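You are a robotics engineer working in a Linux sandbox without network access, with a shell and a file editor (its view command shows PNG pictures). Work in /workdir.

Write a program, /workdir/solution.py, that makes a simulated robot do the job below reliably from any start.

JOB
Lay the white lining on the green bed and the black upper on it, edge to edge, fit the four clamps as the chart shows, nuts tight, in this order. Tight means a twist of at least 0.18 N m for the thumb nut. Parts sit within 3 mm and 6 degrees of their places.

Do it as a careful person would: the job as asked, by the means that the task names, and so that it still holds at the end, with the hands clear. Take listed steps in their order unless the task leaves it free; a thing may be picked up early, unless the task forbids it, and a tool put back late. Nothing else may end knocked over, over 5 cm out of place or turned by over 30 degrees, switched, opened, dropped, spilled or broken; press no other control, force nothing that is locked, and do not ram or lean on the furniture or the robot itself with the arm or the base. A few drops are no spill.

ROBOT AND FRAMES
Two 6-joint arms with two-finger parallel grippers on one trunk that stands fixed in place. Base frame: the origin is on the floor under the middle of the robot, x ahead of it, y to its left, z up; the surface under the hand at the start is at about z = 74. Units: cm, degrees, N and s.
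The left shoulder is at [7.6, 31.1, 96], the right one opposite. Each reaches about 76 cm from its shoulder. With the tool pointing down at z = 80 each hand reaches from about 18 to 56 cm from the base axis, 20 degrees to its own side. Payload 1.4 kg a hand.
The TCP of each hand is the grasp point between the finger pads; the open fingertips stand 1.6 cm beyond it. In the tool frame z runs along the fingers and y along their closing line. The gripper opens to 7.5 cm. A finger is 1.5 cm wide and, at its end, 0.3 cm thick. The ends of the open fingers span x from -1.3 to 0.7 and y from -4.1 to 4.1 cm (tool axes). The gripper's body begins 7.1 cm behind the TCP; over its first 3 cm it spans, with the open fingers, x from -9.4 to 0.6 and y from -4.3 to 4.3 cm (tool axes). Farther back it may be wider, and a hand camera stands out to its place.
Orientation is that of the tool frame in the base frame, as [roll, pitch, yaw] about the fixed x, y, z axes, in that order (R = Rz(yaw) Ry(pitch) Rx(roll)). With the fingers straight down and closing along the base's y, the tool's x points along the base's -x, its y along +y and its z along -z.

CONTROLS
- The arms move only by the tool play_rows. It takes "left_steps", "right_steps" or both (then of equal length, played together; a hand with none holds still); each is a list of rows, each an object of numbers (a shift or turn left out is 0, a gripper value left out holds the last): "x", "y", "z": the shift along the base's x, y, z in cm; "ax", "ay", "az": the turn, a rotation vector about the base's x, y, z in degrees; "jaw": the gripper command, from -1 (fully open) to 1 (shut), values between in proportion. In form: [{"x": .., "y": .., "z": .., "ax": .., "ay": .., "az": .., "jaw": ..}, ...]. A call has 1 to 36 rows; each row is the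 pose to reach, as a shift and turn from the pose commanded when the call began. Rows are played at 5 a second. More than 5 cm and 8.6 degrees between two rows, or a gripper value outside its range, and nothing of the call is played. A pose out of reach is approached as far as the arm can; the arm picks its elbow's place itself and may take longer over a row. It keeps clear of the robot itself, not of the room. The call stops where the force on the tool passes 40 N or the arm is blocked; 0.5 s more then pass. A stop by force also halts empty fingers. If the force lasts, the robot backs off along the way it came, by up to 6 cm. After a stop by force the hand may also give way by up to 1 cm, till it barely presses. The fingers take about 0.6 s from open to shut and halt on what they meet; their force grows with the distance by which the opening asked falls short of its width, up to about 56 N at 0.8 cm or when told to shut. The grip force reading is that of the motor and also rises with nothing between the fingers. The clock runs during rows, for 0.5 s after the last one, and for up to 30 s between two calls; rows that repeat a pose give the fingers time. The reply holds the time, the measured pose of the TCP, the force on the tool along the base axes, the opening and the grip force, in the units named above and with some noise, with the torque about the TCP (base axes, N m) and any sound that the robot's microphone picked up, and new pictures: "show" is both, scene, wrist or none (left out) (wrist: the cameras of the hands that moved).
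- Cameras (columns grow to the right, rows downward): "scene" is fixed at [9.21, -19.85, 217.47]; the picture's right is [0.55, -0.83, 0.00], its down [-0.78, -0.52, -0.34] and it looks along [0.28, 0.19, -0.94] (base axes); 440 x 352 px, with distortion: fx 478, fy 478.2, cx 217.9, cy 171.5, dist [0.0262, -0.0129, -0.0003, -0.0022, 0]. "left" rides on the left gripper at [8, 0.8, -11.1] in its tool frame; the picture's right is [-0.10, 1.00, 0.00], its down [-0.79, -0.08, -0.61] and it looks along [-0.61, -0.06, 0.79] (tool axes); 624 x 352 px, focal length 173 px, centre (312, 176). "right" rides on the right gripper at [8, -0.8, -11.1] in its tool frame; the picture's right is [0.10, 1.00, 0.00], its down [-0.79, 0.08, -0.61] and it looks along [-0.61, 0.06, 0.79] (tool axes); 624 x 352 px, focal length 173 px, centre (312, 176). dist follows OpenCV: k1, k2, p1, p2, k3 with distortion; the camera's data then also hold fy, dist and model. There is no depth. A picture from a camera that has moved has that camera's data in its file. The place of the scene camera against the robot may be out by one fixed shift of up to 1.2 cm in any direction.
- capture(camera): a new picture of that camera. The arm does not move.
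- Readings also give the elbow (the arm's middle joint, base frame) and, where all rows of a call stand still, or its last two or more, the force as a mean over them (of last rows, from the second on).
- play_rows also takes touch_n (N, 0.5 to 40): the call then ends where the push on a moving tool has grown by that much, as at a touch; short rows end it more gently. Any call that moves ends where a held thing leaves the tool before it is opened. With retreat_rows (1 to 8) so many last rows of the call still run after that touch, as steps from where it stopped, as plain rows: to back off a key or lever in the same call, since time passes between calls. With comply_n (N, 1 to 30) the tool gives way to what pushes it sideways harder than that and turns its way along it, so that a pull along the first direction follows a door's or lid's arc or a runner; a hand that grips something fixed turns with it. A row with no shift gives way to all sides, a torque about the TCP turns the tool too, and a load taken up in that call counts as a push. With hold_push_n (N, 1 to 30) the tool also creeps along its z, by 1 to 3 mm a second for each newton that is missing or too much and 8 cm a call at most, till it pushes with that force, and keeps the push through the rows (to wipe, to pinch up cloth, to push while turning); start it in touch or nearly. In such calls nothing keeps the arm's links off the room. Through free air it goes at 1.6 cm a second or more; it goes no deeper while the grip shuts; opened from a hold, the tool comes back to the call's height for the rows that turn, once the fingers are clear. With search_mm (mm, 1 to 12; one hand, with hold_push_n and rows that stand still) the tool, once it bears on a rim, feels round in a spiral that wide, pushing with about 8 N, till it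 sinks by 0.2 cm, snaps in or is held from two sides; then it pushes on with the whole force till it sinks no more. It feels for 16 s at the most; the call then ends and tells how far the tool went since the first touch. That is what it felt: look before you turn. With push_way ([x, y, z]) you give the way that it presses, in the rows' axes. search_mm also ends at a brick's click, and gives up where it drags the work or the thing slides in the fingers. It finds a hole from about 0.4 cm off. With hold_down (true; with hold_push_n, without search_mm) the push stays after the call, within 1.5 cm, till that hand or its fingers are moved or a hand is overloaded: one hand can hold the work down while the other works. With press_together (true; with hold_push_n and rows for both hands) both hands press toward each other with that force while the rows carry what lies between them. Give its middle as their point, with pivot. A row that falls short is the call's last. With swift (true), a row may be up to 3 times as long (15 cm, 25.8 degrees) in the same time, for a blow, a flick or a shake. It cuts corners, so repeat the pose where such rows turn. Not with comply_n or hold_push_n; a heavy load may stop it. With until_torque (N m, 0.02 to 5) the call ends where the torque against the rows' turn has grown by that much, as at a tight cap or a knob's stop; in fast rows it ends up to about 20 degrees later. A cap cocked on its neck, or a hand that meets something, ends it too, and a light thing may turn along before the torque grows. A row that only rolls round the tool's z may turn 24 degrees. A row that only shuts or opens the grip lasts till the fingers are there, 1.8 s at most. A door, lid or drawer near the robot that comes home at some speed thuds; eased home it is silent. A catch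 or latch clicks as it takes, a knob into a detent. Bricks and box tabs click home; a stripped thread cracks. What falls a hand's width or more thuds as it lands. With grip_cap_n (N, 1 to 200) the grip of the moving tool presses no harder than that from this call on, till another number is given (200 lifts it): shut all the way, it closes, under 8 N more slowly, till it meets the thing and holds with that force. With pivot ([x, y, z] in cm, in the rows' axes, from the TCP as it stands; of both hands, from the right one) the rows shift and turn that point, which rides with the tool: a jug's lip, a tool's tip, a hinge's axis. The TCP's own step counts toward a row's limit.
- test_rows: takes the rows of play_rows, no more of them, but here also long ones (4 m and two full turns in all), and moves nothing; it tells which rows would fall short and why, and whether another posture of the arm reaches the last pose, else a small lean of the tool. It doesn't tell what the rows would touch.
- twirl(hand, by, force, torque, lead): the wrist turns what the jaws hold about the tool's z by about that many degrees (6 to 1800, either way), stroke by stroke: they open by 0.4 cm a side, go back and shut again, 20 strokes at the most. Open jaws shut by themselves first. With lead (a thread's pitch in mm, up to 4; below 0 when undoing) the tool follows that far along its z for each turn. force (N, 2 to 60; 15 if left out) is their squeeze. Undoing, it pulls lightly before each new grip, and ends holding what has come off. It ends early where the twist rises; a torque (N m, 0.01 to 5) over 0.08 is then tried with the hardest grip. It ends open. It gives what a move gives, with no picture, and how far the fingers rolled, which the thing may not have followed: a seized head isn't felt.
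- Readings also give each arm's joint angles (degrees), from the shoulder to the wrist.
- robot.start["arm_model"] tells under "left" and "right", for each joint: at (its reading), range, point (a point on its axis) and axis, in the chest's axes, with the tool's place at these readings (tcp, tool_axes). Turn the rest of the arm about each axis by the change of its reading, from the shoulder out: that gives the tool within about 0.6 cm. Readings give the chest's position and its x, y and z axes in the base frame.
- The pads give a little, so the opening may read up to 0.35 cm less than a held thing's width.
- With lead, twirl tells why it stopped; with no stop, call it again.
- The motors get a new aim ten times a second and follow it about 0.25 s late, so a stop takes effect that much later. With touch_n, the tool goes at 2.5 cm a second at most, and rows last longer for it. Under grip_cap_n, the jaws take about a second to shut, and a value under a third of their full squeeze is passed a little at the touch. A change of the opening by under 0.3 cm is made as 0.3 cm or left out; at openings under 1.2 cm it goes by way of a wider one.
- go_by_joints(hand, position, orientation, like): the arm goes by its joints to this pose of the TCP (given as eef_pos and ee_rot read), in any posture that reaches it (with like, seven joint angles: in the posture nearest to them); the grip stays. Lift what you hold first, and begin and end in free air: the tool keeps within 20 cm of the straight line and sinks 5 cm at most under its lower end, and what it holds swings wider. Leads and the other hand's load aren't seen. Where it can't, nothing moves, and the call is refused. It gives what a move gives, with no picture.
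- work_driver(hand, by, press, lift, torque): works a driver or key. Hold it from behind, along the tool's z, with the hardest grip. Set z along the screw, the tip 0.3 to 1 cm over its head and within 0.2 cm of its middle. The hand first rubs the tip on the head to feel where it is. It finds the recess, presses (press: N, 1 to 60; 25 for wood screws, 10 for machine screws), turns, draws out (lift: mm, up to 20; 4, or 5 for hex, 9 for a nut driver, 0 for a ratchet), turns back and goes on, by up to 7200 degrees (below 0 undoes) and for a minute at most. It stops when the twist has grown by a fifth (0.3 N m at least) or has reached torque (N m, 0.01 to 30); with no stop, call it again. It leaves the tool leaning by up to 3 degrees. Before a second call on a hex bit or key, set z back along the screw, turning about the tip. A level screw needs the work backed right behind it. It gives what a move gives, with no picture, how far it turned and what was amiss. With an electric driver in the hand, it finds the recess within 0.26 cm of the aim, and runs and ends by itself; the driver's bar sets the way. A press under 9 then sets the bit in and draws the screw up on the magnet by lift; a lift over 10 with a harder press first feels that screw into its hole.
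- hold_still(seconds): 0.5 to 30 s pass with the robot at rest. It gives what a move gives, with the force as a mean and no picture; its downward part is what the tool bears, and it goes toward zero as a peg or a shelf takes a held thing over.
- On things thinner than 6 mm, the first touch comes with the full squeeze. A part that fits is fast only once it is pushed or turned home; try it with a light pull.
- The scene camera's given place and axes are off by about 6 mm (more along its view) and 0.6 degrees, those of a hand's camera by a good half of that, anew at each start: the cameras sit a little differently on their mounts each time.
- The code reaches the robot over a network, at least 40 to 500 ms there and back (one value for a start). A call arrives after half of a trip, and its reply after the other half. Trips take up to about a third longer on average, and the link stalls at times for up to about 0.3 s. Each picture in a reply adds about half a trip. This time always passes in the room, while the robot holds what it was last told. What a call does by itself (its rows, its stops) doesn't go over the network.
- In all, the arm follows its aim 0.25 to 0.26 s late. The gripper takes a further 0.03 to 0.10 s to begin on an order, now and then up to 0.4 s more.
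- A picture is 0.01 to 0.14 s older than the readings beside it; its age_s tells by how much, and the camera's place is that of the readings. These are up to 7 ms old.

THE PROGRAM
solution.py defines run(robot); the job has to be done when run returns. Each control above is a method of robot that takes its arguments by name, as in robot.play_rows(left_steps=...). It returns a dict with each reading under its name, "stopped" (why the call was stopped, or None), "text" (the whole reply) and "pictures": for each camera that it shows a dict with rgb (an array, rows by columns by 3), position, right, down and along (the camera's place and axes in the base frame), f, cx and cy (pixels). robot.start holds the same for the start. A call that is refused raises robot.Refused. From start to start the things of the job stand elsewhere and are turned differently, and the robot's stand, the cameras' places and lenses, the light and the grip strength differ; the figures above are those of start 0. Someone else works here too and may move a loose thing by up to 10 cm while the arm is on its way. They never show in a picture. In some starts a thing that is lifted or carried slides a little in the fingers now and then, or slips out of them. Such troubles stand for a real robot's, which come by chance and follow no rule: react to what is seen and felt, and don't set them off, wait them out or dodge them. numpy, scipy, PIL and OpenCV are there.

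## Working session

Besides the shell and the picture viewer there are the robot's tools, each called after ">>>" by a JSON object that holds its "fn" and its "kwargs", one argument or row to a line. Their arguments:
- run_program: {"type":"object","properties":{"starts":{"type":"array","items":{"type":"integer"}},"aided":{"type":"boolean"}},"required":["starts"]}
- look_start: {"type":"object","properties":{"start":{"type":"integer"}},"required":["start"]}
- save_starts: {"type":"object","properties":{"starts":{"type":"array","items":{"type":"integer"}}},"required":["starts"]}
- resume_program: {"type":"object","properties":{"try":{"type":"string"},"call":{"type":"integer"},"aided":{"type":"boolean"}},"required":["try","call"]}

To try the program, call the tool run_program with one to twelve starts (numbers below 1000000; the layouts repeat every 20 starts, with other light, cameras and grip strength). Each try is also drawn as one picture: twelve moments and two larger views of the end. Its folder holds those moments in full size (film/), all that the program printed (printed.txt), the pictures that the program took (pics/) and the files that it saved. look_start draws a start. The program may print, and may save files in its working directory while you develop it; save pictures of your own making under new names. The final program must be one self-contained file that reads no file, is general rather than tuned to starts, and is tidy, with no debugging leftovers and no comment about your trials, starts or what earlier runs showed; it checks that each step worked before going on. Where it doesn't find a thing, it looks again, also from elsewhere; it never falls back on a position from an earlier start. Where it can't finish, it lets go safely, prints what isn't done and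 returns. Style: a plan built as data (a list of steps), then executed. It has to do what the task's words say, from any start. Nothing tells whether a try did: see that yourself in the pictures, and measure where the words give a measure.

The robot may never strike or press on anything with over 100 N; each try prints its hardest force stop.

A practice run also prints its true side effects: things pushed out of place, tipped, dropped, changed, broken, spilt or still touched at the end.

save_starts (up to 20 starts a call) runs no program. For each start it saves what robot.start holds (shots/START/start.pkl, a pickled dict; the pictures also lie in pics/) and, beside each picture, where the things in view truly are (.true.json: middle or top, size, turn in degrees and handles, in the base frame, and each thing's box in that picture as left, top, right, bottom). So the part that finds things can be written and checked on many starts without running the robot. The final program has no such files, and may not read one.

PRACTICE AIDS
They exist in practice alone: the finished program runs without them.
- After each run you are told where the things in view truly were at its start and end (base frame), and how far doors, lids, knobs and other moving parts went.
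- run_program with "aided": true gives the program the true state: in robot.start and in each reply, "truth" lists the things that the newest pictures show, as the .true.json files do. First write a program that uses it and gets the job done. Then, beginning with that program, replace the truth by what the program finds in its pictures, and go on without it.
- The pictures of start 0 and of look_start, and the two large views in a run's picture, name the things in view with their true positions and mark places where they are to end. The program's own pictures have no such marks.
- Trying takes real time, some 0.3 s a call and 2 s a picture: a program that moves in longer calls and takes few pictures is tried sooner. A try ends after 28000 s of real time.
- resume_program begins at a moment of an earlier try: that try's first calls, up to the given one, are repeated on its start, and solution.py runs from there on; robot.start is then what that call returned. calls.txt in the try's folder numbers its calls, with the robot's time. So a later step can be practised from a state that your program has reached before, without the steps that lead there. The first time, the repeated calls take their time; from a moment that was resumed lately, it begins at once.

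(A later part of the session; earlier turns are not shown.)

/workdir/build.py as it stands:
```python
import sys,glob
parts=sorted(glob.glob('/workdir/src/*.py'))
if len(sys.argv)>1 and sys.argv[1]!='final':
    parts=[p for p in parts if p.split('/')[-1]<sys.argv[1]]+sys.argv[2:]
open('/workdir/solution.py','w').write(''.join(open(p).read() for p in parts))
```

>>> {"fn": "run_program", "kwargs": {
  "starts": [63,220,221,228,222],
  "aided": true
}}

```text
start 63: the program ran to its end; ended at 1147 s after 433 calls; force stops 0; side effects: none; picture: runs/087_start63/film.png
truly, at the start (base frame, cm): junior lining middle [40.2, 31.0, 74.1], its own corners [[48.5, 20.1, 74.1], [48.5, 41.9, 74.1], [30.4, 35.8, 74.1], [30.4, 26.2, 74.1]], 100% lying open; junior upper middle [40.2, -32.0, 74.2], its own corners [[48.5, -42.9, 74.2], [48.5, -21.1, 74.2], [30.4, -27.2, 74.2], [30.4, -36.8, 74.2]], 100% lying open; finger clamp middle [58.0, 8.2, 74.8], turned 61.0 degrees; finger clamp middle [52.8, 32.4, 74.8], turned 101.0 degrees; finger clamp middle [76.4, 34.4, 74.8], turned -61.0 degrees; finger clamp middle [62.8, 34.7, 74.8], turned -92.0 degrees; thumb nut middle [38.6, -46.8, 74.7], turned -60.0 degrees; thumb nut middle [58.1, -18.2, 74.7], turned -63.0 degrees; thumb nut middle [59.8, -31.9, 74.7], turned -108.0 degrees; thumb nut middle [54.5, -37.0, 74.7], turned 166.0 degrees
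truly, at the end (base frame, cm): junior lining middle [43.7, -0.4, 75.2], its own corners [[51.9, -11.3, 75.2], [52.0, 10.5, 75.2], [34.0, 4.1, 75.2], [34.0, -5.1, 75.2]], 100% lying open; junior upper middle [43.7, -0.6, 75.5], its own corners [[51.8, -11.6, 75.4], [52.0, 10.3, 75.5], [34.0, 4.2, 75.4], [33.9, -5.1, 75.4]], 100% lying open; finger clamp middle [33.8, 7.6, 75.6], turned 127.0 degrees; finger clamp middle [45.7, 11.1, 75.6], turned 100.0 degrees; finger clamp middle [33.9, -8.5, 75.6], turned -128.0 degrees; finger clamp middle [45.7, -12.0, 75.6], turned -100.0 degrees; thumb nut middle [33.9, -8.5, 77.1], turned 62.0 degrees; thumb nut middle [45.8, 10.9, 77.1], turned 146.0 degrees; thumb nut middle [33.9, 7.5, 77.1], turned 10.0 degrees; thumb nut middle [45.8, -11.9, 77.1], turned 22.0 degrees; left insole middle [39.4, -53.6, 75.2], turned -90.0 degrees; insole rest middle [39.3, -53.7, 74.5], turned -90.0 degrees; left midsole middle [39.4, -63.4, 74.7], turned -90.0 degrees; side pad middle [54.5, -53.5, 74.4], turned -90.0 degrees; ball pad middle [54.5, -59.0, 74.4], turned -90.0 degrees; left outsole middle [39.4, -73.9, 74.5], turned -90.0 degrees

start 220: the program ran to its end; ended at 1185 s after 522 calls; force stops 0; side effects: none; picture: runs/087_start220/film.png
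truly, at the start (base frame, cm): junior lining middle [40.2, 31.0, 74.1], its own corners [[48.5, 20.1, 74.1], [48.5, 41.9, 74.1], [30.4, 35.8, 74.1], [30.4, 26.2, 74.1]], 100% lying open; junior upper middle [40.2, -32.0, 74.2], its own corners [[48.5, -42.9, 74.2], [48.5, -21.1, 74.2], [30.4, -27.2, 74.2], [30.4, -36.8, 74.2]], 100% lying open; finger clamp middle [55.5, 37.8, 74.8], turned -83.0 degrees; finger clamp middle [68.3, 33.4, 74.8], turned -142.0 degrees; finger clamp middle [62.4, 7.2, 74.8], turned 144.0 degrees; finger clamp middle [54.7, 21.6, 74.8], turned -54.0 degrees; thumb nut middle [55.5, -23.7, 74.7], turned -59.0 degrees; thumb nut middle [59.7, -44.8, 74.7], turned -146.0 degrees; thumb nut middle [64.9, -9.5, 74.7], turned -104.0 degrees; thumb nut middle [52.1, -35.3, 74.7], turned 144.0 degrees
truly, at the end (base frame, cm): junior lining middle [43.6, -0.4, 75.2], its own corners [[51.8, -11.3, 75.2], [52.0, 10.5, 75.2], [34.1, 4.0, 75.2], [33.8, -5.1, 75.2]], 100% lying open; junior upper middle [43.9, -0.5, 75.5], its own corners [[51.9, -11.7, 75.5], [52.4, 10.3, 75.5], [34.2, 4.4, 75.4], [34.0, -4.9, 75.5]], 100% lying open; finger clamp middle [45.7, 11.0, 75.6], turned 101.0 degrees; finger clamp middle [33.8, -8.6, 75.6], turned -127.0 degrees; finger clamp middle [33.8, 7.6, 75.6], turned 127.0 degrees; finger clamp middle [45.7, -12.0, 75.6], turned -99.0 degrees; thumb nut middle [45.8, -11.9, 77.1], turned -63.0 degrees; thumb nut middle [33.9, 7.5, 77.1], turned 69.0 degrees; thumb nut middle [33.9, -8.5, 77.1], turned -34.0 degrees; thumb nut middle [45.8, 10.9, 77.1], turned -4.0 degrees; left insole middle [39.3, -53.7, 75.2], turned -90.0 degrees; insole rest middle [39.3, -53.7, 74.5], turned -90.0 degrees; left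 midsole middle [39.3, -63.5, 74.7], turned -90.0 degrees; side pad middle [54.5, -53.5, 74.4], turned -90.0 degrees; ball pad middle [54.5, -59.0, 74.4], turned -90.0 degrees; left outsole middle [39.3, -74.0, 74.5], turned -90.0 degrees

start 221: the program ran to its end; ended at 1088 s after 486 calls; force stops 0; side effects: none; picture: runs/087_start221/film.png
truly, at the start (base frame, cm): junior lining middle [30.2, 31.0, 74.1], its own corners [[38.5, 20.1, 74.1], [38.5, 41.9, 74.1], [20.4, 35.8, 74.1], [20.4, 26.2, 74.1]], 100% lying open; junior upper middle [30.2, -32.0, 74.2], its own corners [[38.5, -42.9, 74.2], [38.5, -21.1, 74.2], [20.4, -27.2, 74.2], [20.4, -36.8, 74.2]], 100% lying open; finger clamp middle [63.4, 26.4, 74.8], turned -21.0 degrees; finger clamp middle [52.5, 20.3, 74.8], turned 63.0 degrees; finger clamp middle [51.6, 8.0, 74.8], turned -14.0 degrees; finger clamp middle [45.0, 29.9, 74.8], turned -57.0 degrees; thumb nut middle [41.8, -21.5, 74.7], turned 72.0 degrees; thumb nut middle [51.4, -5.9, 74.7], turned -49.0 degrees; thumb nut middle [43.7, -37.9, 74.7], turned 90.0 degrees; thumb nut middle [54.7, -39.3, 74.7], turned -81.0 degrees; chart middle [67.0, -1.8, 87.3], turned -92.0 degrees; left insole middle [29.3, -53.7, 75.2], turned -90.0 degrees; insole rest middle [29.3, -53.7, 74.5], turned -90.0 degrees
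truly, at the end (base frame, cm): junior lining middle [33.6, -0.5, 75.2], its own corners [[41.9, -11.1, 75.2], [41.8, 10.4, 75.2], [23.9, 3.9, 75.2], [24.0, -5.4, 75.2]], 100% lying open; junior upper middle [33.6, -0.6, 75.5], its own corners [[42.0, -11.5, 75.5], [41.9, 10.4, 75.5], [23.9, 4.1, 75.4], [23.9, -5.3, 75.5]], 100% lying open; finger clamp middle [23.9, -8.6, 75.6], turned -127.0 degrees; finger clamp middle [35.7, 11.0, 75.6], turned 101.0 degrees; finger clamp middle [35.7, -11.9, 75.6], turned -102.0 degrees; finger clamp middle [23.8, 7.6, 75.6], turned 128.0 degrees; thumb nut middle [35.8, 10.9, 77.1], turned -89.0 degrees; thumb nut middle [35.8, -11.9, 77.1], turned 143.0 degrees; thumb nut middle [23.9, 7.5, 77.1], turned 162.0 degrees; thumb nut middle [23.9, -8.5, 77.1], turned -96.0 degrees; left insole middle [29.3, -53.7, 75.2], turned -90.0 degrees; left midsole middle [29.3, -63.5, 74.7], turned -90.0 degrees; side pad middle [44.5, -53.5, 74.4], turned -90.0 degrees; ball pad middle [44.5, -59.0, 74.4], turned -90.0 degrees; heel cushion middle [44.5, -65.0, 74.4], turned -90.0 degrees; shank middle [50.7, -59.0, 75.2], turned 0.0 degrees

start 228: the program ran to its end; ended at 1112 s after 438 calls; force stops 0; side effects: none; picture: runs/087_start228/film.png
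truly, at the start (base frame, cm): junior lining middle [30.2, 21.0, 74.1], its own corners [[38.5, 10.1, 74.1], [38.5, 31.9, 74.1], [20.4, 25.8, 74.1], [20.4, 16.2, 74.1]], 100% lying open; junior upper middle [30.2, -42.0, 74.2], its own corners [[38.5, -52.9, 74.2], [38.5, -31.1, 74.2], [20.4, -37.2, 74.2], [20.4, -46.8, 74.2]], 100% lying open; finger clamp middle [49.1, 12.5, 74.8], turned -64.0 degrees; finger clamp middle [41.6, 10.3, 74.8], turned -83.0 degrees; finger clamp middle [46.8, 24.3, 74.8], turned -72.0 degrees; finger clamp middle [52.4, 0.7, 74.8], turned 100.0 degrees; thumb nut middle [55.9, -41.1, 74.7], turned 1.0 degrees; thumb nut middle [45.5, -54.0, 74.7], turned -179.0 degrees; thumb nut middle [52.0, -28.5, 74.7], turned -19.0 degrees; thumb nut middle [49.3, -43.6, 74.7], turned 54.0 degrees; chart middle [66.7, -12.1, 87.3], turned -92.0 degrees
truly, at the end (base frame, cm): junior lining middle [33.7, -10.5, 75.2], its own corners [[41.9, -21.3, 75.2], [42.1, 0.3, 75.2], [24.1, -5.8, 75.2], [23.9, -15.1, 75.2]], 100% lying open; junior upper middle [33.8, -10.5, 75.5], its own corners [[41.9, -21.6, 75.5], [42.3, 0.2, 75.6], [24.2, -5.6, 75.4], [24.0, -15.0, 75.5]], 100% lying open; finger clamp middle [23.8, -18.6, 75.6], turned -127.0 degrees; finger clamp middle [35.8, -22.0, 75.6], turned -103.0 degrees; finger clamp middle [35.7, 0.9, 75.6], turned 100.0 degrees; finger clamp middle [23.9, -2.4, 75.6], turned 129.0 degrees; thumb nut middle [23.9, -18.5, 77.1], turned -179.0 degrees; thumb nut middle [35.8, -21.9, 77.1], turned -119.0 degrees; thumb nut middle [23.9, -2.5, 77.1], turned 141.0 degrees; thumb nut middle [35.8, 0.9, 77.1], turned -130.0 degrees; left insole middle [29.3, -63.7, 75.2], turned -90.0 degrees; insole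 rest middle [29.3, -63.7, 74.5], turned -90.0 degrees; side pad middle [44.5, -63.5, 74.4], turned -90.0 degrees; left midsole middle [29.3, -73.5, 74.7], turned -90.0 degrees; ball pad middle [44.5, -69.0, 74.4], turned -90.0 degrees; shank middle [50.7, -69.0, 75.2], turned 0.0 degrees

start 222: the program ran to its end; ended at 1116 s after 473 calls; force stops 0; side effects: none; picture: runs/087_start222/film.png
truly, at the start (base frame, cm): junior lining middle [40.2, 21.0, 74.1], its own corners [[48.5, 10.1, 74.1], [48.5, 31.9, 74.1], [30.4, 25.8, 74.1], [30.4, 16.2, 74.1]], 100% lying open; junior upper middle [40.2, -42.0, 74.2], its own corners [[48.5, -52.9, 74.2], [48.5, -31.1, 74.2], [30.4, -37.2, 74.2], [30.4, -46.8, 74.2]], 100% lying open; finger clamp middle [59.7, -0.6, 74.8], turned -104.0 degrees; finger clamp middle [53.9, 18.8, 74.8], turned 162.0 degrees; finger clamp middle [74.8, 23.6, 74.8], turned 68.0 degrees; finger clamp middle [58.4, 11.9, 74.8], turned 11.0 degrees; thumb nut middle [69.1, -46.5, 74.7], turned 69.0 degrees; thumb nut middle [55.6, -29.4, 74.7], turned -82.0 degrees; thumb nut middle [54.4, -52.5, 74.7], turned 59.0 degrees; thumb nut middle [59.7, -22.3, 74.7], turned -123.0 degrees
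truly, at the end (base frame, cm): junior lining middle [43.6, -10.5, 75.2], its own corners [[52.0, -21.2, 75.2], [51.8, 0.5, 75.2], [33.9, -6.0, 75.2], [33.9, -15.3, 75.2]], 100% lying open; junior upper middle [43.6, -10.4, 75.5], its own corners [[51.7, -21.4, 75.5], [51.9, 0.6, 75.5], [33.8, -5.7, 75.4], [33.9, -15.0, 75.5]], 100% lying open; finger clamp middle [33.8, -2.4, 75.6], turned 127.0 degrees; finger clamp middle [45.7, 1.0, 75.6], turned 100.0 degrees; finger clamp middle [33.9, -18.6, 75.6], turned -127.0 degrees; finger clamp middle [45.7, -22.0, 75.6], turned -100.0 degrees; thumb nut middle [33.9, -18.5, 77.1], turned 175.0 degrees; thumb nut middle [45.8, 0.9, 77.1], turned 66.0 degrees; thumb nut middle [33.9, -2.5, 77.1], turned -11.0 degrees; thumb nut middle [45.8, -21.9, 77.1], turned 82.0 degrees; left insole middle [39.4, -63.6, 75.2], turned -90.0 degrees; left midsole middle [39.4, -73.4, 74.7], turned -90.0 degrees; side pad middle [54.5, -63.5, 74.4], turned -90.0 degrees; ball pad middle [54.5, -69.0, 74.4], turned -90.0 degrees
```

```bash
cd /workdir; cp -r src src_ctx15; python3 build.py; cp solution.py cand_v4.py; head -5 runs/083_start220/calls.txt | cut -c1-300; grep -il "stop" runs/083_start22[018]/*.txt; for s in 220 221 228; do echo == $s; cat runs/083_start$s/printed.txt | head -30; grep -i "stop\|force" runs/083_start$s/calls.txt | cut -c1-200 | head; ls runs/083_start$s; done
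```

```text
1 2.4 s play_rows
2 4.9 s play_rows
3 8.2 s play_rows
4 10.2 s play_rows
5 14.7 s play_rows
== 220
Done: find the pallet.
Done: find the chart.
Done: calibrate the left arm.
Done: calibrate the right arm.
Done: lay the lining.
Done: lay the upper.
Done: find the clamps and nuts.
Done: fit the heel left clamp.
Done: fit the heel right clamp.
Done: fit the toe left clamp.
A clamp has slipped out of the fingers.
Done: fit the toe right clamp.
Done: fit the heel left nut.
Done: fit the heel right nut.
Done: fit the toe left nut.
Done: fit the toe right nut.
Done: take the hands clear.
calls.txt
film
film.png
pics
printed.txt
solution.py
== 221
Done: find the pallet.
Done: find the chart.
Done: calibrate the left arm.
Done: calibrate the right arm.
Done: lay the lining.
Done: lay the upper.
Done: find the clamps and nuts.
Done: fit the heel left clamp.
Done: fit the heel right clamp.
Done: fit the toe left clamp.
Done: fit the toe right clamp.
Done: fit the heel left nut.
Done: fit the heel right nut.
Done: fit the toe left nut.
Done: fit the toe right nut.
Done: take the hands clear.
calls.txt
film
film.png
pics
printed.txt
solution.py
== 228
Done: find the pallet.
Done: find the chart.
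Done: calibrate the left arm.
Done: calibrate the right arm.
Done: lay the lining.
Done: lay the upper.
Done: find the clamps and nuts.
Done: fit the heel left clamp.
Done: fit the heel right clamp.
Done: fit the toe left clamp.
Done: fit the toe right clamp.
Done: fit the heel left nut.
Done: fit the heel right nut.
Done: fit the toe left nut.
Done: fit the toe right nut.
Done: take the hands clear.
calls.txt
film
film.png
pics
printed.txt
solution.py
```

```bash
cd /workdir; for s in 63 220 221 228 222; do echo == $s; grep -a "PRINT\|RAKE\|NOT AS\|  ! \|SLID\|BACK\|Trying" runs/087_start$s/out.txt | cut -c1-220; done; cat src/90_plan.py
```

```text
== 63
   ! 70 capture None ['taken']
   ! 76 capture None ['taken']
   ! 81 capture None ['taken']
   ! 84 capture None ['taken']
86 t190 w382 SLID cloth
K SLIDE
118 t282 w599 NOT AS PLANNED
119 t286 w606 NOT AS PLANNED
196 t470 w856 RAKE True [33.47 35.  ] true [([65.9, 33.5, 74.8], -61.0)]
   ! 271 play_rows stopped in row 12 (left hand): the torque grew by the amount asked; the commanded pose is now the measured one ['stopped in row 12 (left hand): the torque grew by the amount asked; the commanded pose i
   ! 319 play_rows stopped in row 12 (right hand): the torque grew by the amount asked; the commanded pose is now the measured one ['stopped in row 12 (right hand): the torque grew by the amount asked; the commanded pose
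   ! 378 play_rows stopped in row 12 (right hand): the torque grew by the amount asked; the commanded pose is now the measured one ['stopped in row 12 (right hand): the torque grew by the amount asked; the commanded pose
387 t1004 w1648 NOT AS PLANNED
   ! 423 play_rows stopped in row 12 (right hand): the torque grew by the amount asked; the commanded pose is now the measured one ['stopped in row 12 (right hand): the torque grew by the amount asked; the commanded pose
== 220
K BACK
   ! 100 capture None ['taken']
   ! 106 capture None ['taken']
   ! 109 capture None ['taken']
   ! 112 capture None ['taken']
   ! 118 capture None ['taken']
127 t262 w565 SLID cloth
K SLIDE
   ! 133 capture None ['taken']
   ! 141 capture None ['taken']
   ! 147 capture None ['taken']
   ! 150 capture None ['taken']
   ! 153 capture None ['taken']
159 t291 w648 SLID cloth
K SLIDE
255 t517 w1085 SLID
   ! 347 play_rows stopped in row 12 (left hand): the torque grew by the amount asked; the commanded pose is now the measured one ['stopped in row 12 (left hand): the torque grew by the amount asked; the commanded pose i
   ! 388 play_rows stopped in row 12 (right hand): the torque grew by the amount asked; the commanded pose is now the measured one ['stopped in row 12 (right hand): the torque grew by the amount asked; the commanded pose
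405 t890 w1642 NOT AS PLANNED
   ! 451 play_rows stopped in row 12 (left hand): the torque grew by the amount asked; the commanded pose is now the measured one ['stopped in row 12 (left hand): the torque grew by the amount asked; the commanded pose i
   ! 508 play_rows stopped in row 12 (right hand): the torque grew by the amount asked; the commanded pose is now the measured one ['stopped in row 12 (right hand): the torque grew by the amount asked; the commanded pose
== 221
   ! 70 capture None ['taken']
   ! 76 capture None ['taken']
   ! 79 capture None ['taken']
   ! 83 capture None ['taken']
   ! 86 capture None ['taken']
89 t173 w317 SLID cloth
K SLIDE
   ! 94 capture None ['taken']
   ! 102 capture None ['taken']
   ! 105 capture None ['taken']
   ! 108 capture None ['taken']
   ! 115 capture None ['taken']
120 t199 w381 SLID cloth
K SLIDE
   ! 125 capture None ['taken']
   ! 128 capture None ['taken']
   ! 130 capture None ['taken']
   ! 133 capture None ['taken']
   ! 138 capture None ['taken']
147 t222 w436 SLID cloth
K SLIDE
281 t527 w981 SLID
   ! 324 play_rows stopped in row 11 (left hand): the torque grew by the amount asked; the commanded pose is now the measured one ['stopped in row 11 (left hand): the torque grew by the amount asked; the commanded pose i
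   ! 366 play_rows stopped in row 12 (right hand): the torque grew by the amount asked; the commanded pose is now the measured one ['stopped in row 12 (right hand): the torque grew by the amount asked; the commanded pose
   ! 420 play_rows stopped in row 4 (right hand): the torque grew by the amount asked; the commanded pose is now the measured one ['stopped in row 4 (right hand): the torque grew by the amount asked; the commanded pose i
   ! 472 play_rows stopped in row 7 (right hand): the torque grew by the amount asked; the commanded pose is now the measured one ['stopped in row 7 (right hand): the torque grew by the amount asked; the commanded pose i
== 228
   ! 65 capture None ['taken']
   ! 70 capture None ['taken']
   ! 72 capture None ['taken']
   ! 76 capture None ['taken']
   ! 83 capture None ['taken']
87 t186 w359 SLID cloth
K SLIDE
142 t328 w621 SLID
181 t432 w785 NOT AS PLANNED
182 t434 w789 NOT AS PLANNED
190 t451 w814 SLID
220 t519 w901 SLID
   ! 258 play_rows stopped in row 12 (left hand): the torque grew by the amount asked; the commanded pose is now the measured one ['stopped in row 12 (left hand): the torque grew by the amount asked; the commanded pose i
   ! 305 play_rows stopped in row 12 (right hand): the torque grew by the amount asked; the commanded pose is now the measured one ['stopped in row 12 (right hand): the torque grew by the amount asked; the commanded pose
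   ! 358 play_rows stopped in row 5 (right hand): the torque grew by the amount asked; the commanded pose is now the measured one ['stopped in row 5 (right hand): the torque grew by the amount asked; the commanded pose i
377 t967 w1583 SLID
   ! 421 play_rows stopped in row 4 (right hand): the torque grew by the amount asked; the commanded pose is now the measured one ['stopped in row 4 (right hand): the torque grew by the amount asked; the commanded pose i
== 222
   ! 67 capture None ['taken']
   ! 75 capture None ['taken']
   ! 83 capture None ['taken']
   ! 91 capture None ['taken']
   ! 99 capture None ['taken']
108 t185 w374 SLID cloth
K SLIDE
161 t317 w683 NOT AS PLANNED
225 t470 w886 RAKE True [32.78 34.24] true [([64.6, 24.4, 74.8], 68.0)]
228 t479 w898 NOT AS PLANNED
234 t498 w924 NOT AS PLANNED
   ! 298 play_rows stopped in row 12 (right hand): the torque grew by the amount asked; the commanded pose is now the measured one ['stopped in row 12 (right hand): the torque grew by the amount asked; the commanded pose
   ! 346 play_rows stopped in row 12 (right hand): the torque grew by the amount asked; the commanded pose is now the measured one ['stopped in row 12 (right hand): the torque grew by the amount asked; the commanded pose
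367 t855 w1427 SLID
   ! 405 play_rows stopped in row 12 (right hand): the torque grew by the amount asked; the commanded pose is now the measured one ['stopped in row 12 (right hand): the torque grew by the amount asked; the commanded pose
   ! 461 play_rows stopped in row 12 (right hand): the torque grew by the amount asked; the commanded pose is now the measured one ['stopped in row 12 (right hand): the torque grew by the amount asked; the commanded pose


# ---------------------------------------------------------------- the plan

SEAT_NAMES = ("toe left", "toe right", "heel left", "heel right")
SEAT_ORDER = (2, 3, 0, 1)


def lay(bench, cloth):
    Layer(bench, cloth).run()


def fit_on_stud(bench, fitter, index):
    fitter(bench, index).run()


PLAN = [
    ("find the pallet", Bench.find_pallet),
    ("find the chart", Bench.find_chart),
    *(("calibrate the %s arm" % side, Bench.calibrate, side) for side in SIDES),
    *(("lay the %s" % cloth.name, lay, cloth) for cloth in (LINING, UPPER)),
    ("find the clamps and nuts", Bench.search, 0),
    *(("fit the %s %s" % (SEAT_NAMES[index], fitter.kind.name), fit_on_stud, fitter, index)
      for fitter in (ClampFitter, NutFitter) for index in SEAT_ORDER),
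    ("take the hands clear", Bench.stand_clear),
]


def run(robot):
    bench = Bench(Rig(robot))
    for number, (name, action, *arguments) in enumerate(PLAN):
        try:
            action(bench, *arguments)
        except (Trouble, robot.Refused) as trouble:
            print("Giving up, as %s." % trouble)
            print("Not done: %s." % "; ".join(step[0] for step in PLAN[number:]))
            bench.stand_clear()
            return
        print("Done: %s." % name)
```

```bash
cd /workdir; cat runs/0[5-8]*/out.txt 2>/dev/null | grep -a "  ! " | grep -av "capture" | sed -E "s/^ *! [0-9]+ //; s/\['.*//; s/row [0-9]+/row N/; s/(left|right)/S/g; s/[0-9.]+ N/X N/g" | cut -c1-200 | sort | uniq -c | sort -rn | head -20; grep -a "  ! .*force" runs/0[5-8]*/out.txt | cut -c1-170 | tail -30
```

```text
    333 play_rows None 
    100 play_rows stopped in row N (S hand): the torque grew by the amount asked; the commanded pose is now the measured one 
      5 play_rows stopped in row N (S hand): the held thing S the tool; the commanded pose is now the measured one 
      3 play_rows stopped in row N (S hand): the force on the tool passed its limit at X N (the readings are from after the stop); the commanded pose is now the measured one 
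      1 play_rows None ["S hand out of reach, approached as far as the arm can: row N (row 9: the arm would meet the robot's body; short by 0.7 cm and 5.0 degrees)"]
      1 play_rows None ["S hand out of reach, approached as far as the arm can: row N (row 6: the arm would meet the robot's body; short by 0.5 cm and 1.0 degrees)"]
      1 play_rows None ["S hand out of reach, approached as far as the arm can: row N (row 6: the arm would meet the robot's body; short by 0.0 cm and 0.0 degrees)"]
      1 play_rows None ["S hand out of reach, approached as far as the arm can: row N (row 5: the arm would meet the robot's body; short by 0.0 cm and 0.0 degrees)"]
      1 play_rows None ["S hand out of reach, approached as far as the arm can: row N (row 4: the arm would meet the robot's body; short by 0.0 cm and 0.0 degrees)"]
      1 play_rows None ["S hand out of reach, approached as far as the arm can: row N (row 3: the arm would meet the robot's body; short by 0.9 cm and 0.0 degrees)"]
      1 play_rows None ["S hand out of reach, approached as far as the arm can: row N (row 3: the arm would meet the robot's body; short by 0.4 cm and 0.0 degrees)"]
      1 play_rows None ["S hand out of reach, approached as far as the arm can: row N (row 2: the arm would meet the robot's body; short by 1.4 cm and 2.0 degrees)"]
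      1 play_rows None ["S hand out of reach, approached as far as the arm can: row N (row 2: the arm would meet the robot's body; short by 0.7 cm and 2.0 degrees)"]
      1 play_rows None ["S hand out of reach, approached as far as the arm can: row N (row 2: the arm would meet the robot's body; short by 0.5 cm and 1.0 degrees)"]
      1 play_rows None ["S hand out of reach, approached as far as the arm can: row N (row 2: the arm would meet the robot's body; short by 0.3 cm and 1.0 degrees)"]
      1 play_rows None ["S hand out of reach, approached as far as the arm can: row N (row 2: the arm would meet the robot's body; short by 0.0 cm and 0.0 degrees)"]
      1 play_rows None ["S hand out of reach, approached as far as the arm can: row N (row 1: the arm would meet the robot's body; short by 2.4 cm and 3.0 degrees)"]
      1 play_rows None ["S hand out of reach, approached as far as the arm can: row N (row 1: the arm would meet the robot's body; short by 0.9 cm and 3.0 degrees)"]
      1 play_rows None ["S hand out of reach, approached as far as the arm can: row N (row 1: the arm would meet the robot's body; short by 0.4 cm and 4.0 degrees)"]
      1 play_rows None ["S hand out of reach, approached as far as the arm can: row N (row 1: the arm would meet the robot's body; short by 0.3 cm and 4.0 degrees)"]
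runs/068_start101/out.txt:   ! 255 play_rows stopped in row 5 (right hand): the force on the tool passed its limit at 40 N (the readings are from after the stop); the com
runs/074_start129/out.txt:   ! 393 play_rows stopped in row 6 (right hand): the force on the tool passed its limit at 40 N (the readings are from after the stop); the com
runs/074_start137/out.txt:   ! 439 play_rows stopped in row 30 (right hand): the force on the tool passed its limit at 40 N (the readings are from after the stop); the co
```

```bash
cd /workdir; cat src/60_cloth.py
```

```text
# ---------------------------------------------------------------- the cloths

PINCH_GAP, RELEASE_GAP = 4.0, 5.0
PINCH_GRIP = 20
PINCH_SHIFTS = (0, 0, -0.2, 0.15)
PINCHES, LAYS = 10, 10
LARGEST_SPIN = 13 * DEG
SMOOTHING_PUSH, SLIDING_PUSH = 3.5, 1.5
HEEL_X, THROAT_X = CLOTH[:, 0].max(), CLOTH[-1, 0]
BED_VIEWS = [(1, 1, 86, -15, 0), (2, 4, 88, -45, 0)]


def splayed(angle):
    """The cloth's outline with each wing turned outward about the throat, its middle kept."""
    x, y = (CLOTH - [THROAT_X, 0]).T
    return CLOTH + angle * np.column_stack([5.5 - np.abs(y), np.sign(y) * x])


def fit_cloth(view, cloth, guesses, on_bed, from_x=-6):
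    """The cloth's pose near one of these and the splay of its wings, from its edges behind from_x.

    Gives None for both if the edges aren't there.
    """
    check = green_beside(1) if on_bed and cloth is LINING else None

    def fitted(start, splay, reaches):
        outline = flat_outline(splayed(splay), 0.4, cloth.thickness,
                               lambda points: points[:, 0] > from_x)
        body = Body(start, outline, cloth.on_bed if on_bed else cloth.on_table,
                    flat_spread(3, 0.2), check=check)
        fit(view, [body], reaches, move_camera=False)
        return body, splay

    def closest(fits):
        return max(fits, key=lambda result: result[0].closeness)

    best, _ = closest(fitted(guess @ pose(cloth.thickness * UP), 0.7 * DEG, (10, 7, 4, 3))
                      for guess in guesses)
    best, splay = closest(fitted(best.frame, splay, (8, 4, 3, 2.5))
                          for splay in np.arange(-3.2, 3.7, 0.4) * DEG)
    if best.closeness < max(20, 0 if check else 0.35 * best.in_view):
        return None, None
    return flat_pose(place_of(best.frame), guesses[0][2, 3]), splay


def bare_share(view, cloth, frame):
    """How much of a band inside the toe's edge shows what lies below, as a tuck lets it."""
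    points, tangents = along_edges(CLOTH, 0.4)
    band = points + tangents[:, ::-1] * [-1, 1]
    pixels, _ = view.project(apply(frame, at_height(band, cloth.thickness)))
    shown = view.shows(pixels)
    green, pale = (view.sample(image, pixels[shown, None])
                   for image in (view.tint("green"), 12 + view.channels["pale"]))
    bare = ((green > 0.17) | (pale > 2 * np.median(pale)))[band[shown, 0] < -2]
    return bare.sum() / max(len(bare), 1)


def round_about(frame):
    return [shifted(frame, [*shift, 0]) for shift in [(0, 0), *circle(1.5, 6)]]


def turned_about(frame, x, yaw):
    """The frame turned about this point on its own x axis."""
    return frame @ flat_pose([x, 0, yaw], 0) @ pose([-x, 0, 0])


def cloth_miss(frame, goal):
    """How far the cloth's outline lies from where it would at the goal, at the most."""
    outline = at_height(CLOTH, 0)
    return np.linalg.norm((apply(frame, outline) - apply(goal, outline))[:, :2], axis=1).max()


def lies_at(frame, goal, within):
    """Whether the cloth's middle is this near its goal, and no edge is much farther off."""
    return (np.hypot(*difference(goal, frame)[:2]) < within
            and cloth_miss(frame, goal) < within + 0.25)


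class Layer:
    """Lays a cloth on the bed. Pinched across the toe it hangs flat, and goes down heel first."""

    def __init__(self, bench, cloth):
        self.bench, self.rig, self.cloth = bench, bench.rig, cloth
        self.goal = bench.pallet @ pose(UP * (BED_Z + LINING.thickness * len(bench.laid)))
        self.frame = self.rest = self.target = None
        self.arm = self.yaw = self.pinch_x = self.pinch_y = None
        self.shift = 0.0
        self.offset = self.way_back = self.drawn = None

    def hand(self, frame, x, z, tilt=0.0, y=0.0):
        """The tool with its fingertips over this point of a cloth, swung toward the heel."""
        tips = nudged(tool_pose([x, y, z], self.yaw), [0, 0, 0, 0, -tilt * DEG, 0])
        return frame @ tips @ inverse(FINGERTIPS)

    def skewed(self, frame):
        return turned_about(frame, self.pinch_x, np.sign(self.yaw) * self.cloth.skew)

    def seek(self, view, middle, reach, least=1.0):
        view.hide(apply(self.bench.pallet, prism(PLATE, TABLE_Z, BED_Z)))
        place = find_flat(view, view.tint(self.cloth.on_table), CLOTH, TABLE_Z, middle, reach,
                          least)
        if place is not None:
            return fit_cloth(view, self.cloth, round_about(flat_pose(place, TABLE_Z)), False)[0]

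    def find(self):
        """Finds the cloth on the table, and a free place on that side to put it back.

        On a second round of the lookouts, one with a wing folded under will do.
        """
        for least, lookout in itertools.product((1.0, 0.65), LOOKOUTS):
            self.bench.travel_both({arm: stance(arm, *lookout) for arm in self.bench.arms},
                                   gap=FULL_GAP, show="wrist")
            for arm in self.bench.arms:
                frame = self.seek(self.bench.look(arm), [38, arm.sign * 30], 30, least)
                if frame is not None:
                    side = np.sign((inverse(self.bench.pallet) @ frame)[1, 3])
                    self.rest = self.bench.pallet @ pose([-3.5, side * 30.5, TABLE_Z])
                    return frame
        raise Trouble("the %s isn't in sight" % self.cloth.name)

    def choose_pinch(self, frame):
        """Sets the arm, the way that it faces, and the first place for a pinch that it reaches.

        If no pinch can take the cloth to the bed, one will do that takes it to a handier place.
        """
        self.pinch_y = 0
        arms = sorted(self.bench.arms, key=lambda arm: arm.radius(frame[:3, 3]))
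        choices = [(self.goal, x) for x in self.cloth.places]
        choices += [(self.rest, x) for x in PINCH_PLACES]
        for (self.target, x), self.arm, way in itertools.product(choices, arms, (-1, 1)):
            self.pinch_x, self.yaw = x + self.shift, way * self.arm.sign * 90 * DEG
            poses = np.array([self.hand(self.skewed(frame), self.pinch_x, z) for z in (0, 3)])
            self.way_back = self.arm.reaches(poses, PINCH_GAP).all() and self.stages(frame)
            if self.way_back and self.stages(self.target):
                return self.arm, self.yaw
        raise Trouble("the %s is out of reach" % self.cloth.name)

    def hover(self, frame, **options):
        choice = self.choose_pinch(frame)
        self.bench.travel(self.arm, self.arm.eased(self.hand(frame, self.pinch_x + 2, 6)),
                          gap=PINCH_GAP, **options)
        return choice

    def approach(self):
        """Brings a hand over the cloth's toe; gives the cloth's pose as it is seen from there."""
        frame = self.find()
        for _ in range(6):
            choice = self.hover(frame, show="wrist")
            view = self.bench.look(self.arm)
            seen, _ = fit_cloth(view, self.cloth, round_about(frame), False)
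            if seen is None:
                seen = self.seek(view, frame[:2, 3], 14)
            elif cloth_miss(seen, frame) < 2 and self.choose_pinch(seen) == choice:
                return seen
            frame = self.find() if seen is None else seen
        raise Trouble("the %s doesn't keep its place" % self.cloth.name)

    @property
    def holds(self):
        return 0.15 < self.arm.gap < 0.6

    def see_wings(self, frame):
        """The held cloth's pose near this frame and its splay, by the wings that lie; or Nones."""
        on_bed = frame[2, 3] > PLATE_Z
        guesses = [turned_about(frame @ pose([x, 0, 0]), self.fold_x, yaw * DEG) for x in (0, 1.2)
                   for yaw in (range(-16, 17, 4) if on_bed else range(-40, 41, 4))]
        view = self.bench.look(self.arm, covered=on_bed)
        return fit_cloth(view, self.cloth, guesses, on_bed, from_x=2.5)

    def is_askew(self, frame, leeway):
        """Whether the fold just pinched up is too thin, or has spun the cloth round."""
        if self.arm.gap < self.cloth.fold - 0.1 * (leeway - 1):
            return True
        seen, _ = self.see_wings(frame @ pose([-PINCH_GAP / 2, 0, 0]))
        return seen is not None and abs(difference(seen, frame)[5]) > leeway * LARGEST_SPIN

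    def lift(self, *way):
        """Lifts the cloth along this way, and on up if the arm can, so that no corner trails."""
        top = shifted(way[-1], 3 * UP)
        if self.arm.reaches(top[None], 0).all():
            way += (top,)
        self.rig.go(self.arm, *way, stride=2.5)

    def pinch(self, frame, push, leeway=1.0):
        """Pinches up a fold across the toe, and peels the cloth off till it hangs."""
        arm, x, frame = self.arm, self.pinch_x, self.skewed(frame)
        self.offset = np.zeros(3)
        self.rig.go(arm, self.hand(frame, x, 3), self.hand(frame, x, 0.6), gap=PINCH_GAP)
        self.rig.stay(arm, hold=7, hold_push_n=push)
        self.pinch_y = (inverse(frame) @ arm.tool @ FINGERTIPS)[1, 3]
        self.rig.stay(arm, hold=1, hold_push_n=push, gap=0, grip_cap_n=PINCH_GRIP)
        if self.holds:
            self.rig.go(arm, self.hand(frame, x, 2), self.hand(frame, x + 1, 4, 5), stride=1.5,
                        show="wrist")
        if not self.holds or self.is_askew(frame, leeway):
            self.rig.relax(arm)
            self.let_go()
            return False
        self.lift(self.hand(frame, x + 5, 10, 20), self.way_back[0])
        return self.holds

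    @property
    def fold_x(self):
        return self.pinch_x + PINCH_GAP / 2

    def stages(self, frame):
        """The tool's poses that lay the cloth down at this frame; None if they are out of reach."""
        length, tools = HEEL_X - self.fold_x, []
        last_x, last_z = self.cloth.release
        for x, z, tilt in [(HEEL_X - 0.3, length + 2.5, 35), (HEEL_X - 0.3, length + 1.2, 35),
                           (HEEL_X - 0.3, length - 1, 35), (6, length - 4, 32),
                           (1.5, length - 6, 30), (self.fold_x + last_x, last_z, 25)]:
            choices = [self.hand(frame, x, z, less, self.pinch_y) for less in range(tilt, 0, -5)]
            choices += [self.arm.leaned(choices[0], lean * DEG) for lean in range(5, 31, 5)]
            good = self.arm.reaches(np.array(choices), 0)
            if not good.any():
                return None
            tools.append(choices[good.argmax()])
        return tools

    def draw_down(self, goal):
        """Sets the heel of the hanging cloth down, and draws the rest out to lie at the goal.

        Allows for how it hangs off true, as far as the arm reaches. Gives the frame aimed at;
        None if the goal is out of reach, and then the cloth goes back to where it came from.
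        """
        for share in (1, 0.5, 0):
            aim = goal @ flat_pose(share * self.offset, 0)
            self.drawn = self.stages(aim)
            if self.drawn:
                break
        else:
            aim, self.drawn = None, self.way_back
        self.rig.go(self.arm, *self.drawn[:2], hold=2)
        self.rig.trim(self.arm, self.drawn[1] @ FINGERTIPS, FINGERTIPS, within=0.12, tries=1,
                      hold=2)
        self.rig.go(self.arm, *self.drawn[2:], stride=1.2, show="wrist")
        return aim

    def take_up(self):
        self.lift(*self.drawn[4::-1])

    def let_go(self):
        self.rig.open_slowly(self.arm, RELEASE_GAP, 6)
        self.rig.stay(self.arm, hold=1)
        self.rig.go(self.arm, shifted(self.arm.tool, 3 * UP), stride=1.0)

    def try_out(self, goal, leeway, share):
        """Draws the cloth down, and learns this share of how it hangs from where its wings lie.

        Gives the pose that they show; None if they lie awry by more than the leeway allows.
        """
        aim = self.draw_down(goal)
        if aim is None or not self.holds:
            return None
        seen, splay = self.see_wings(aim)
        if seen is None:
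            return None
        offset = place_of(inverse(seen) @ aim)
        self.offset += share * (offset - self.offset)
        fair = (abs(offset[2]) < leeway * self.cloth.allowed_twist
                and abs(splay - 0.7 * DEG) < leeway * 2 * DEG)
        return seen if fair else None

    def put_down(self, leeway):
        """Lays the hanging cloth and takes it up again till it comes down in its place."""
        goal = self.goal
        for layer in self.bench.laid:
            goal = nudged(goal, 0.75 * difference(layer.frame, self.goal) * [1, 1, 0, 0, 0, 1])
        goal = goal @ flat_pose(np.sign([-1, -self.yaw, -self.yaw]) * self.cloth.spring, 0)
        awry = 0
        for attempt in range(LAYS):
            seen = self.try_out(goal, leeway, 0.8 if attempt < 2 else 0.55)
            awry += seen is None
            if awry == 2 or not self.holds:
                break
            if seen is not None and lies_at(seen, goal, self.cloth.allowed_miss + 0.02 * attempt):
                self.let_go()
                return True
            if attempt < LAYS - 1:
                self.take_up()
        self.put_back()
        for layer in self.bench.laid[:]:
            self.bench.laid.remove(layer)
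            layer.settle(layer.inspect()[0])
        return False

    def put_back(self):
        """Lays the cloth on the table, and does so again while a wing comes down folded."""
        for _ in range(3):
            if not self.holds:
                break
            self.take_up()
            if self.try_out(self.rest, 3, 0.9) is not None:
                break
        self.let_go()

    def lay(self):
        """Takes the cloth from the table to the bed, once a pinch has it hanging fair."""
        for attempt in range(PINCHES):
            leeway = 1 + 0.15 * max(attempt - 3, 0)
            self.shift = PINCH_SHIFTS[attempt % len(PINCH_SHIFTS)]
            frame = self.approach()
            if not self.pinch(frame, self.cloth.pushes[attempt % len(self.cloth.pushes)], leeway):
                continue
            if self.try_out(frame, leeway, 0.9) is None or self.target is self.rest:
                self.put_back()
                continue
            self.take_up()
            if self.put_down(1.5 * leeway):
                return
        raise Trouble("the %s can't be brought onto the bed" % self.cloth.name)

    def lay_anew(self, frame):
        """Takes the cloth up from the bed, so that its toe hangs free, and lays it again."""
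        self.hover(frame)
        if self.pinch(frame, self.cloth.pushes[0]) and not self.put_down(1.5):
            self.lay()

    def inspect(self):
        """The pose of the cloth on the bed, seen from above, and how much its toe leaves bare."""
        self.arm = min(self.bench.arms,
                       key=lambda arm: arm.radius(self.goal[:3, 3]) - 3 * (arm is self.arm))
        for place in BED_VIEWS:
            tool = self.arm.eased(self.bench.pallet @ stance(self.arm, *place))
            self.bench.travel(self.arm, tool, gap=FULL_GAP, show="wrist")
            view = self.bench.look(self.arm, covered=True)
            frame, _ = fit_cloth(view, self.cloth, round_about(self.goal), True)
            if frame is not None:
                return frame, bare_share(view, self.cloth, frame)
        raise Trouble("the %s doesn't lie flat on the bed" % self.cloth.name)

    def press(self, frame, x, gap, push):
        """Presses the fingertips on the laid cloth, one on each side of its middle line."""
        arm = self.arm
        for pitch in sorted(np.arange(-20, 41, 5) * DEG, key=abs):
            tool = frame @ tool_pose([x, 0, self.cloth.thickness], 0, pitch) @ inverse(FINGERTIPS)
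            if arm.reaches(np.array([shifted(tool, z * UP) for z in (-2, 3)]), FULL_GAP).all():
                break
        self.bench.travel(arm, shifted(tool, 3 * UP), gap=gap)
        self.rig.go(arm, shifted(tool, 0.8 * UP))
        self.rig.trim(arm, tool, within=0.15, tries=2)
        self.rig.press(arm, tool, push)

    def lift_off(self):
        self.rig.relax(self.arm)
        tool = self.arm.tool
        self.rig.go(self.arm, shifted(tool, 0.6 * UP), shifted(tool, 3 * UP), stride=1.0)

    def smooth(self, frame):
        """Strokes out the ridge that the pinch leaves along the toe."""
        for x, gap, spread in self.cloth.strokes:
            self.press(frame, x, gap, SMOOTHING_PUSH)
            self.rig.open_slowly(self.arm, gap + spread, 4)
            self.lift_off()

    def slide(self, frame, goal):
        """Slides the cloths on the bed under the fingertips, till the top one lies at the goal.

        A pressing hand's camera is out of true, so only the changes in its pictures count.
        """
        self.press(frame, 1, FULL_GAP, SLIDING_PUSH)
        seen, untrue = frame, None
        for _ in range(5):
            view = self.bench.look(self.arm, covered=True, pressing=True)
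            seen, _ = fit_cloth(view, self.cloth, [seen], True)
            if seen is None:
                break
            untrue = seen @ inverse(frame) if untrue is None else untrue
            step = difference(untrue @ goal, seen)
            step *= np.abs(step) > [0.07, 0.07, 1, 1, 1, 0.9 * DEG]
            if not step.any():
                break
            tips = nudged(seen, 0.8 * step) @ inverse(seen) @ self.arm.tool @ FINGERTIPS
            self.rig.trim(self.arm, tips, FINGERTIPS, LEVEL_WRIST, within=0.06, tries=7)
        self.lift_off()

    def settle(self, frame):
        """Slides what lies on the bed till its layers are about their place; notes where."""
        below = {layer: inverse(frame) @ layer.frame for layer in self.bench.laid}
        goal = self.goal
        for offset in below.values():
            goal = goal @ flat_pose(-place_of(offset) / 2, 0)
        for within in (0.11, 0.11, 0.12, 0.13, 0.15, 0.17, 0.2, 0.22, 0.24):
            if lies_at(frame, goal, within):
                break
            self.slide(frame, goal)
            frame, _ = self.inspect()
        for layer, offset in below.items():
            layer.frame = frame @ offset
        self.frame = frame
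        self.bench.laid.append(self)

    def run(self):
        self.lay()
        for tries_left in (2, 1, 0):
            self.smooth(self.inspect()[0])
            frame, bare = self.inspect()
            if bare < (0.1 if tries_left else 0.25):
                break
            if not tries_left:
                raise Trouble("the toe of the %s won't lie flat" % self.cloth.name)
            if not self.bench.laid:
                self.lay_anew(frame)
        self.settle(frame)
        for layer in self.bench.laid:
            if not lies_at(layer.frame, self.goal, 0.3):
                print("The %s may be more than 3 mm from its place." % layer.cloth.name)
```

```bash
cd /workdir; for f in 068_start101:255 074_start129:393 074_start137:439; do r=${f%:*}; n=${f#*:}; echo == $f; grep -a -B5 -A4 "  ! $n " runs/$r/out.txt | cut -c1-260; done; sed -n 1,272p src/20_arm.py | grep -n "def \|FRICTION\|STIFF" 
```

```text
== 068_start101:255
251 t594 w1004 look l [ -5.53 -21.37  79.3 ] yaw -75.4 tilt [  7.09 -27.39] F [-1.   0.8 -2.6] M [-0.08 -0.06  0.04] gap 5.51 0.2 | cam moved [0. 0. 0.] [0. 0. 0.] UNUSED
251 t594 w1006 PLAN clamp 1 known [c -6 -21 S) n 9 -21 S) n 22 -39 S) n 19 -5 S) n 11 -37 S)]
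    MOVE r y-0p0 [ -5.8  -21.34] -> seat cost 1.7
253 t607 w1017 look r [ -5.74 -22.19  79.27] yaw 104.8 tilt [-0.18  0.08] F [-0.3 -2.1  1.9] M [0.03 0.04 0.  ] gap 4.5 0.1 | cam moved [-0.04  0.07  0.03] [ 0.2 -0.1  0.1] used
       found est-true [ 0.09  0.12 -0.03] yaw -0.2 true at [ -6.03 -21.32  74.  ] tilt 0
   ! 255 play_rows stopped in row 5 (right hand): the force on the tool passed its limit at 40 N (the readings are from after the stop); the commanded pose is now the measured one ['stops so far: 1, the hardest at 40 N', 'stopped in row 5 (right hand): the for
   ! 256 play_rows None ['stops so far: 1, the hardest at 40 N']
256 t612 w1022 HELD [-0.   -0.02 -0.  ] [-0.   0.  -0.2] gap 2.12 z 74.02
       held est-true [0.09 0.13 0.02] yaw -0.4 true at [ -6.03 -21.32  74.  ] tilt 0
   ! 257 play_rows None ['stops so far: 1, the hardest at 40 N']
== 074_start129:393
384 t878 w1551 PLAN nut 1 known [n 26 -32 S) c 58 -24 ?)]
    MOVE r y-0p30 [ 25.76 -32.14] -> [ -6.  -21.5] cost 10.6
385 t884 w1557 look r [ 25.   -32.05  78.79] yaw -1.0 tilt [28.17 -0.46] F [-4.2  0.7  0.3] M [0.   0.06 0.07] gap 4.8 0.0 | cam moved [0. 0. 0.] [0. 0. 0.] UNUSED
       found est-true [ 0.22  0.22 -0.  ]  true at [ 26.   -32.32  74.  ] tilt 0
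391 t892 w1567 TAKE True 2.49
   ! 393 play_rows stopped in row 6 (right hand): the force on the tool passed its limit at 40 N (the readings are from after the stop); the commanded pose is now the measured one ['stops so far: 1, the hardest at 40 N', 'stopped in row 6 (right hand): the for
   ! 394 play_rows None ['stops so far: 1, the hardest at 40 N']
   ! 395 play_rows None ['stops so far: 1, the hardest at 40 N']
   ! 396 play_rows None ['stops so far: 1, the hardest at 40 N']
396 t900 w1581 look r [ -6.71 -21.85  79.05] yaw 44.4 tilt [20.16 19.91] F [-0.1  1.4 -3.3] M [-0.02 -0.07 -0.06] gap 4.8 0.0 | cam moved [0.07 0.   0.03] [ 0. -0. -0.] used
== 074_start137:439
438 t1094 w2099 look r [ 24.77 -36.13  79.1 ] yaw -0.2 tilt [21.5  -0.35] F [-9.6  2.4  0.3] M [-0.07 -0.1  -0.07] gap 4.78 0.1 | cam moved [0. 0. 0.] [0. 0. 0.] UNUSED
438 t1094 w2099 NOT AS PLANNED
438 t1094 w2099 TAKE False 4.78
438 t1094 w2099 PLAN nut 1 known [n 25 -39 S)]
    MOVE r y-0p-10 [ 25.05 -38.97] -> [ -6.  -21.5] cost 10.9
   ! 439 play_rows stopped in row 30 (right hand): the force on the tool passed its limit at 40 N (the readings are from after the stop); the commanded pose is now the measured one ['stops so far: 1, the hardest at 40 N', 'stopped in row 30 (right hand): the f
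   ! 440 play_rows None ['stops so far: 1, the hardest at 40 N']
440 t1106 w2111 look r [ 26.15 -39.05  81.18] yaw -119.6 tilt [8.43 6.82] F [-17.5   4.9   2.4] M [-0.19 -0.13  0.02] gap 4.8 0.0 | cam moved [0. 0. 0.] [0. 0. 0.] UNUSED
440 t1106 w2111 NOT AS PLANNED
440 t1106 w2111 TAKE False 4.8
6:FRICTION_LAG = np.array([0.22, 0.92, 0.50, 0.48, 0.48, 0.38]) * DEG
8:JOINT_STIFFNESS = np.array([8000.0] * 3 + [1000.0] * 3)
9:SHOULDER_STIFFNESS = 5000.0
22:def read_tool(reply, side):
28:def nearest_rotation(columns):
33:def read_camera(picture):
41:    def __init__(self, start, side):
59:    def measure_links(self):
67:    def read(self, reply):
78:    def lose_aim(self, reply, likely=None):
86:    def give(self, force):
88:        return force * self.radius(self.aim[:3, 3]) ** 2 / SHOULDER_STIFFNESS
90:    def follow_push(self, force):
96:    def set_aim(self, aim):
101:    def infer_aim(self, runs):
108:    def margin(self, joints):
112:    def chain(self, joints):
122:    def sag_loads(self, joints):
129:    def friction(self, joints):
131:        return FRICTION_LAG * [1, max(1 + self.sag_loads(joints)[0] / 1.1, 0.3), 1, 1, 1, 1]
133:    def true_chain(self, joints, play=np.zeros(6)):
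141:    def base(self):
146:    def tool(self):
150:    def true_mount(self):
153:    def solve(self, goal, joints, chain=None):
168:    def bearing(self, position):
172:    def outward(self, position):
175:    def radius(self, position):
178:    def postures(self, tools):
200:    def reaches(self, tools, gap=4.5, spare=3 * DEG):
215:    def strain(self, tools):
222:    def leaned(self, tool, angle):
227:    def eased(self, tool):
234:    def camera_model(self, joints, play):
250:    def expected_camera(self):
254:    def calibrate(self):
```

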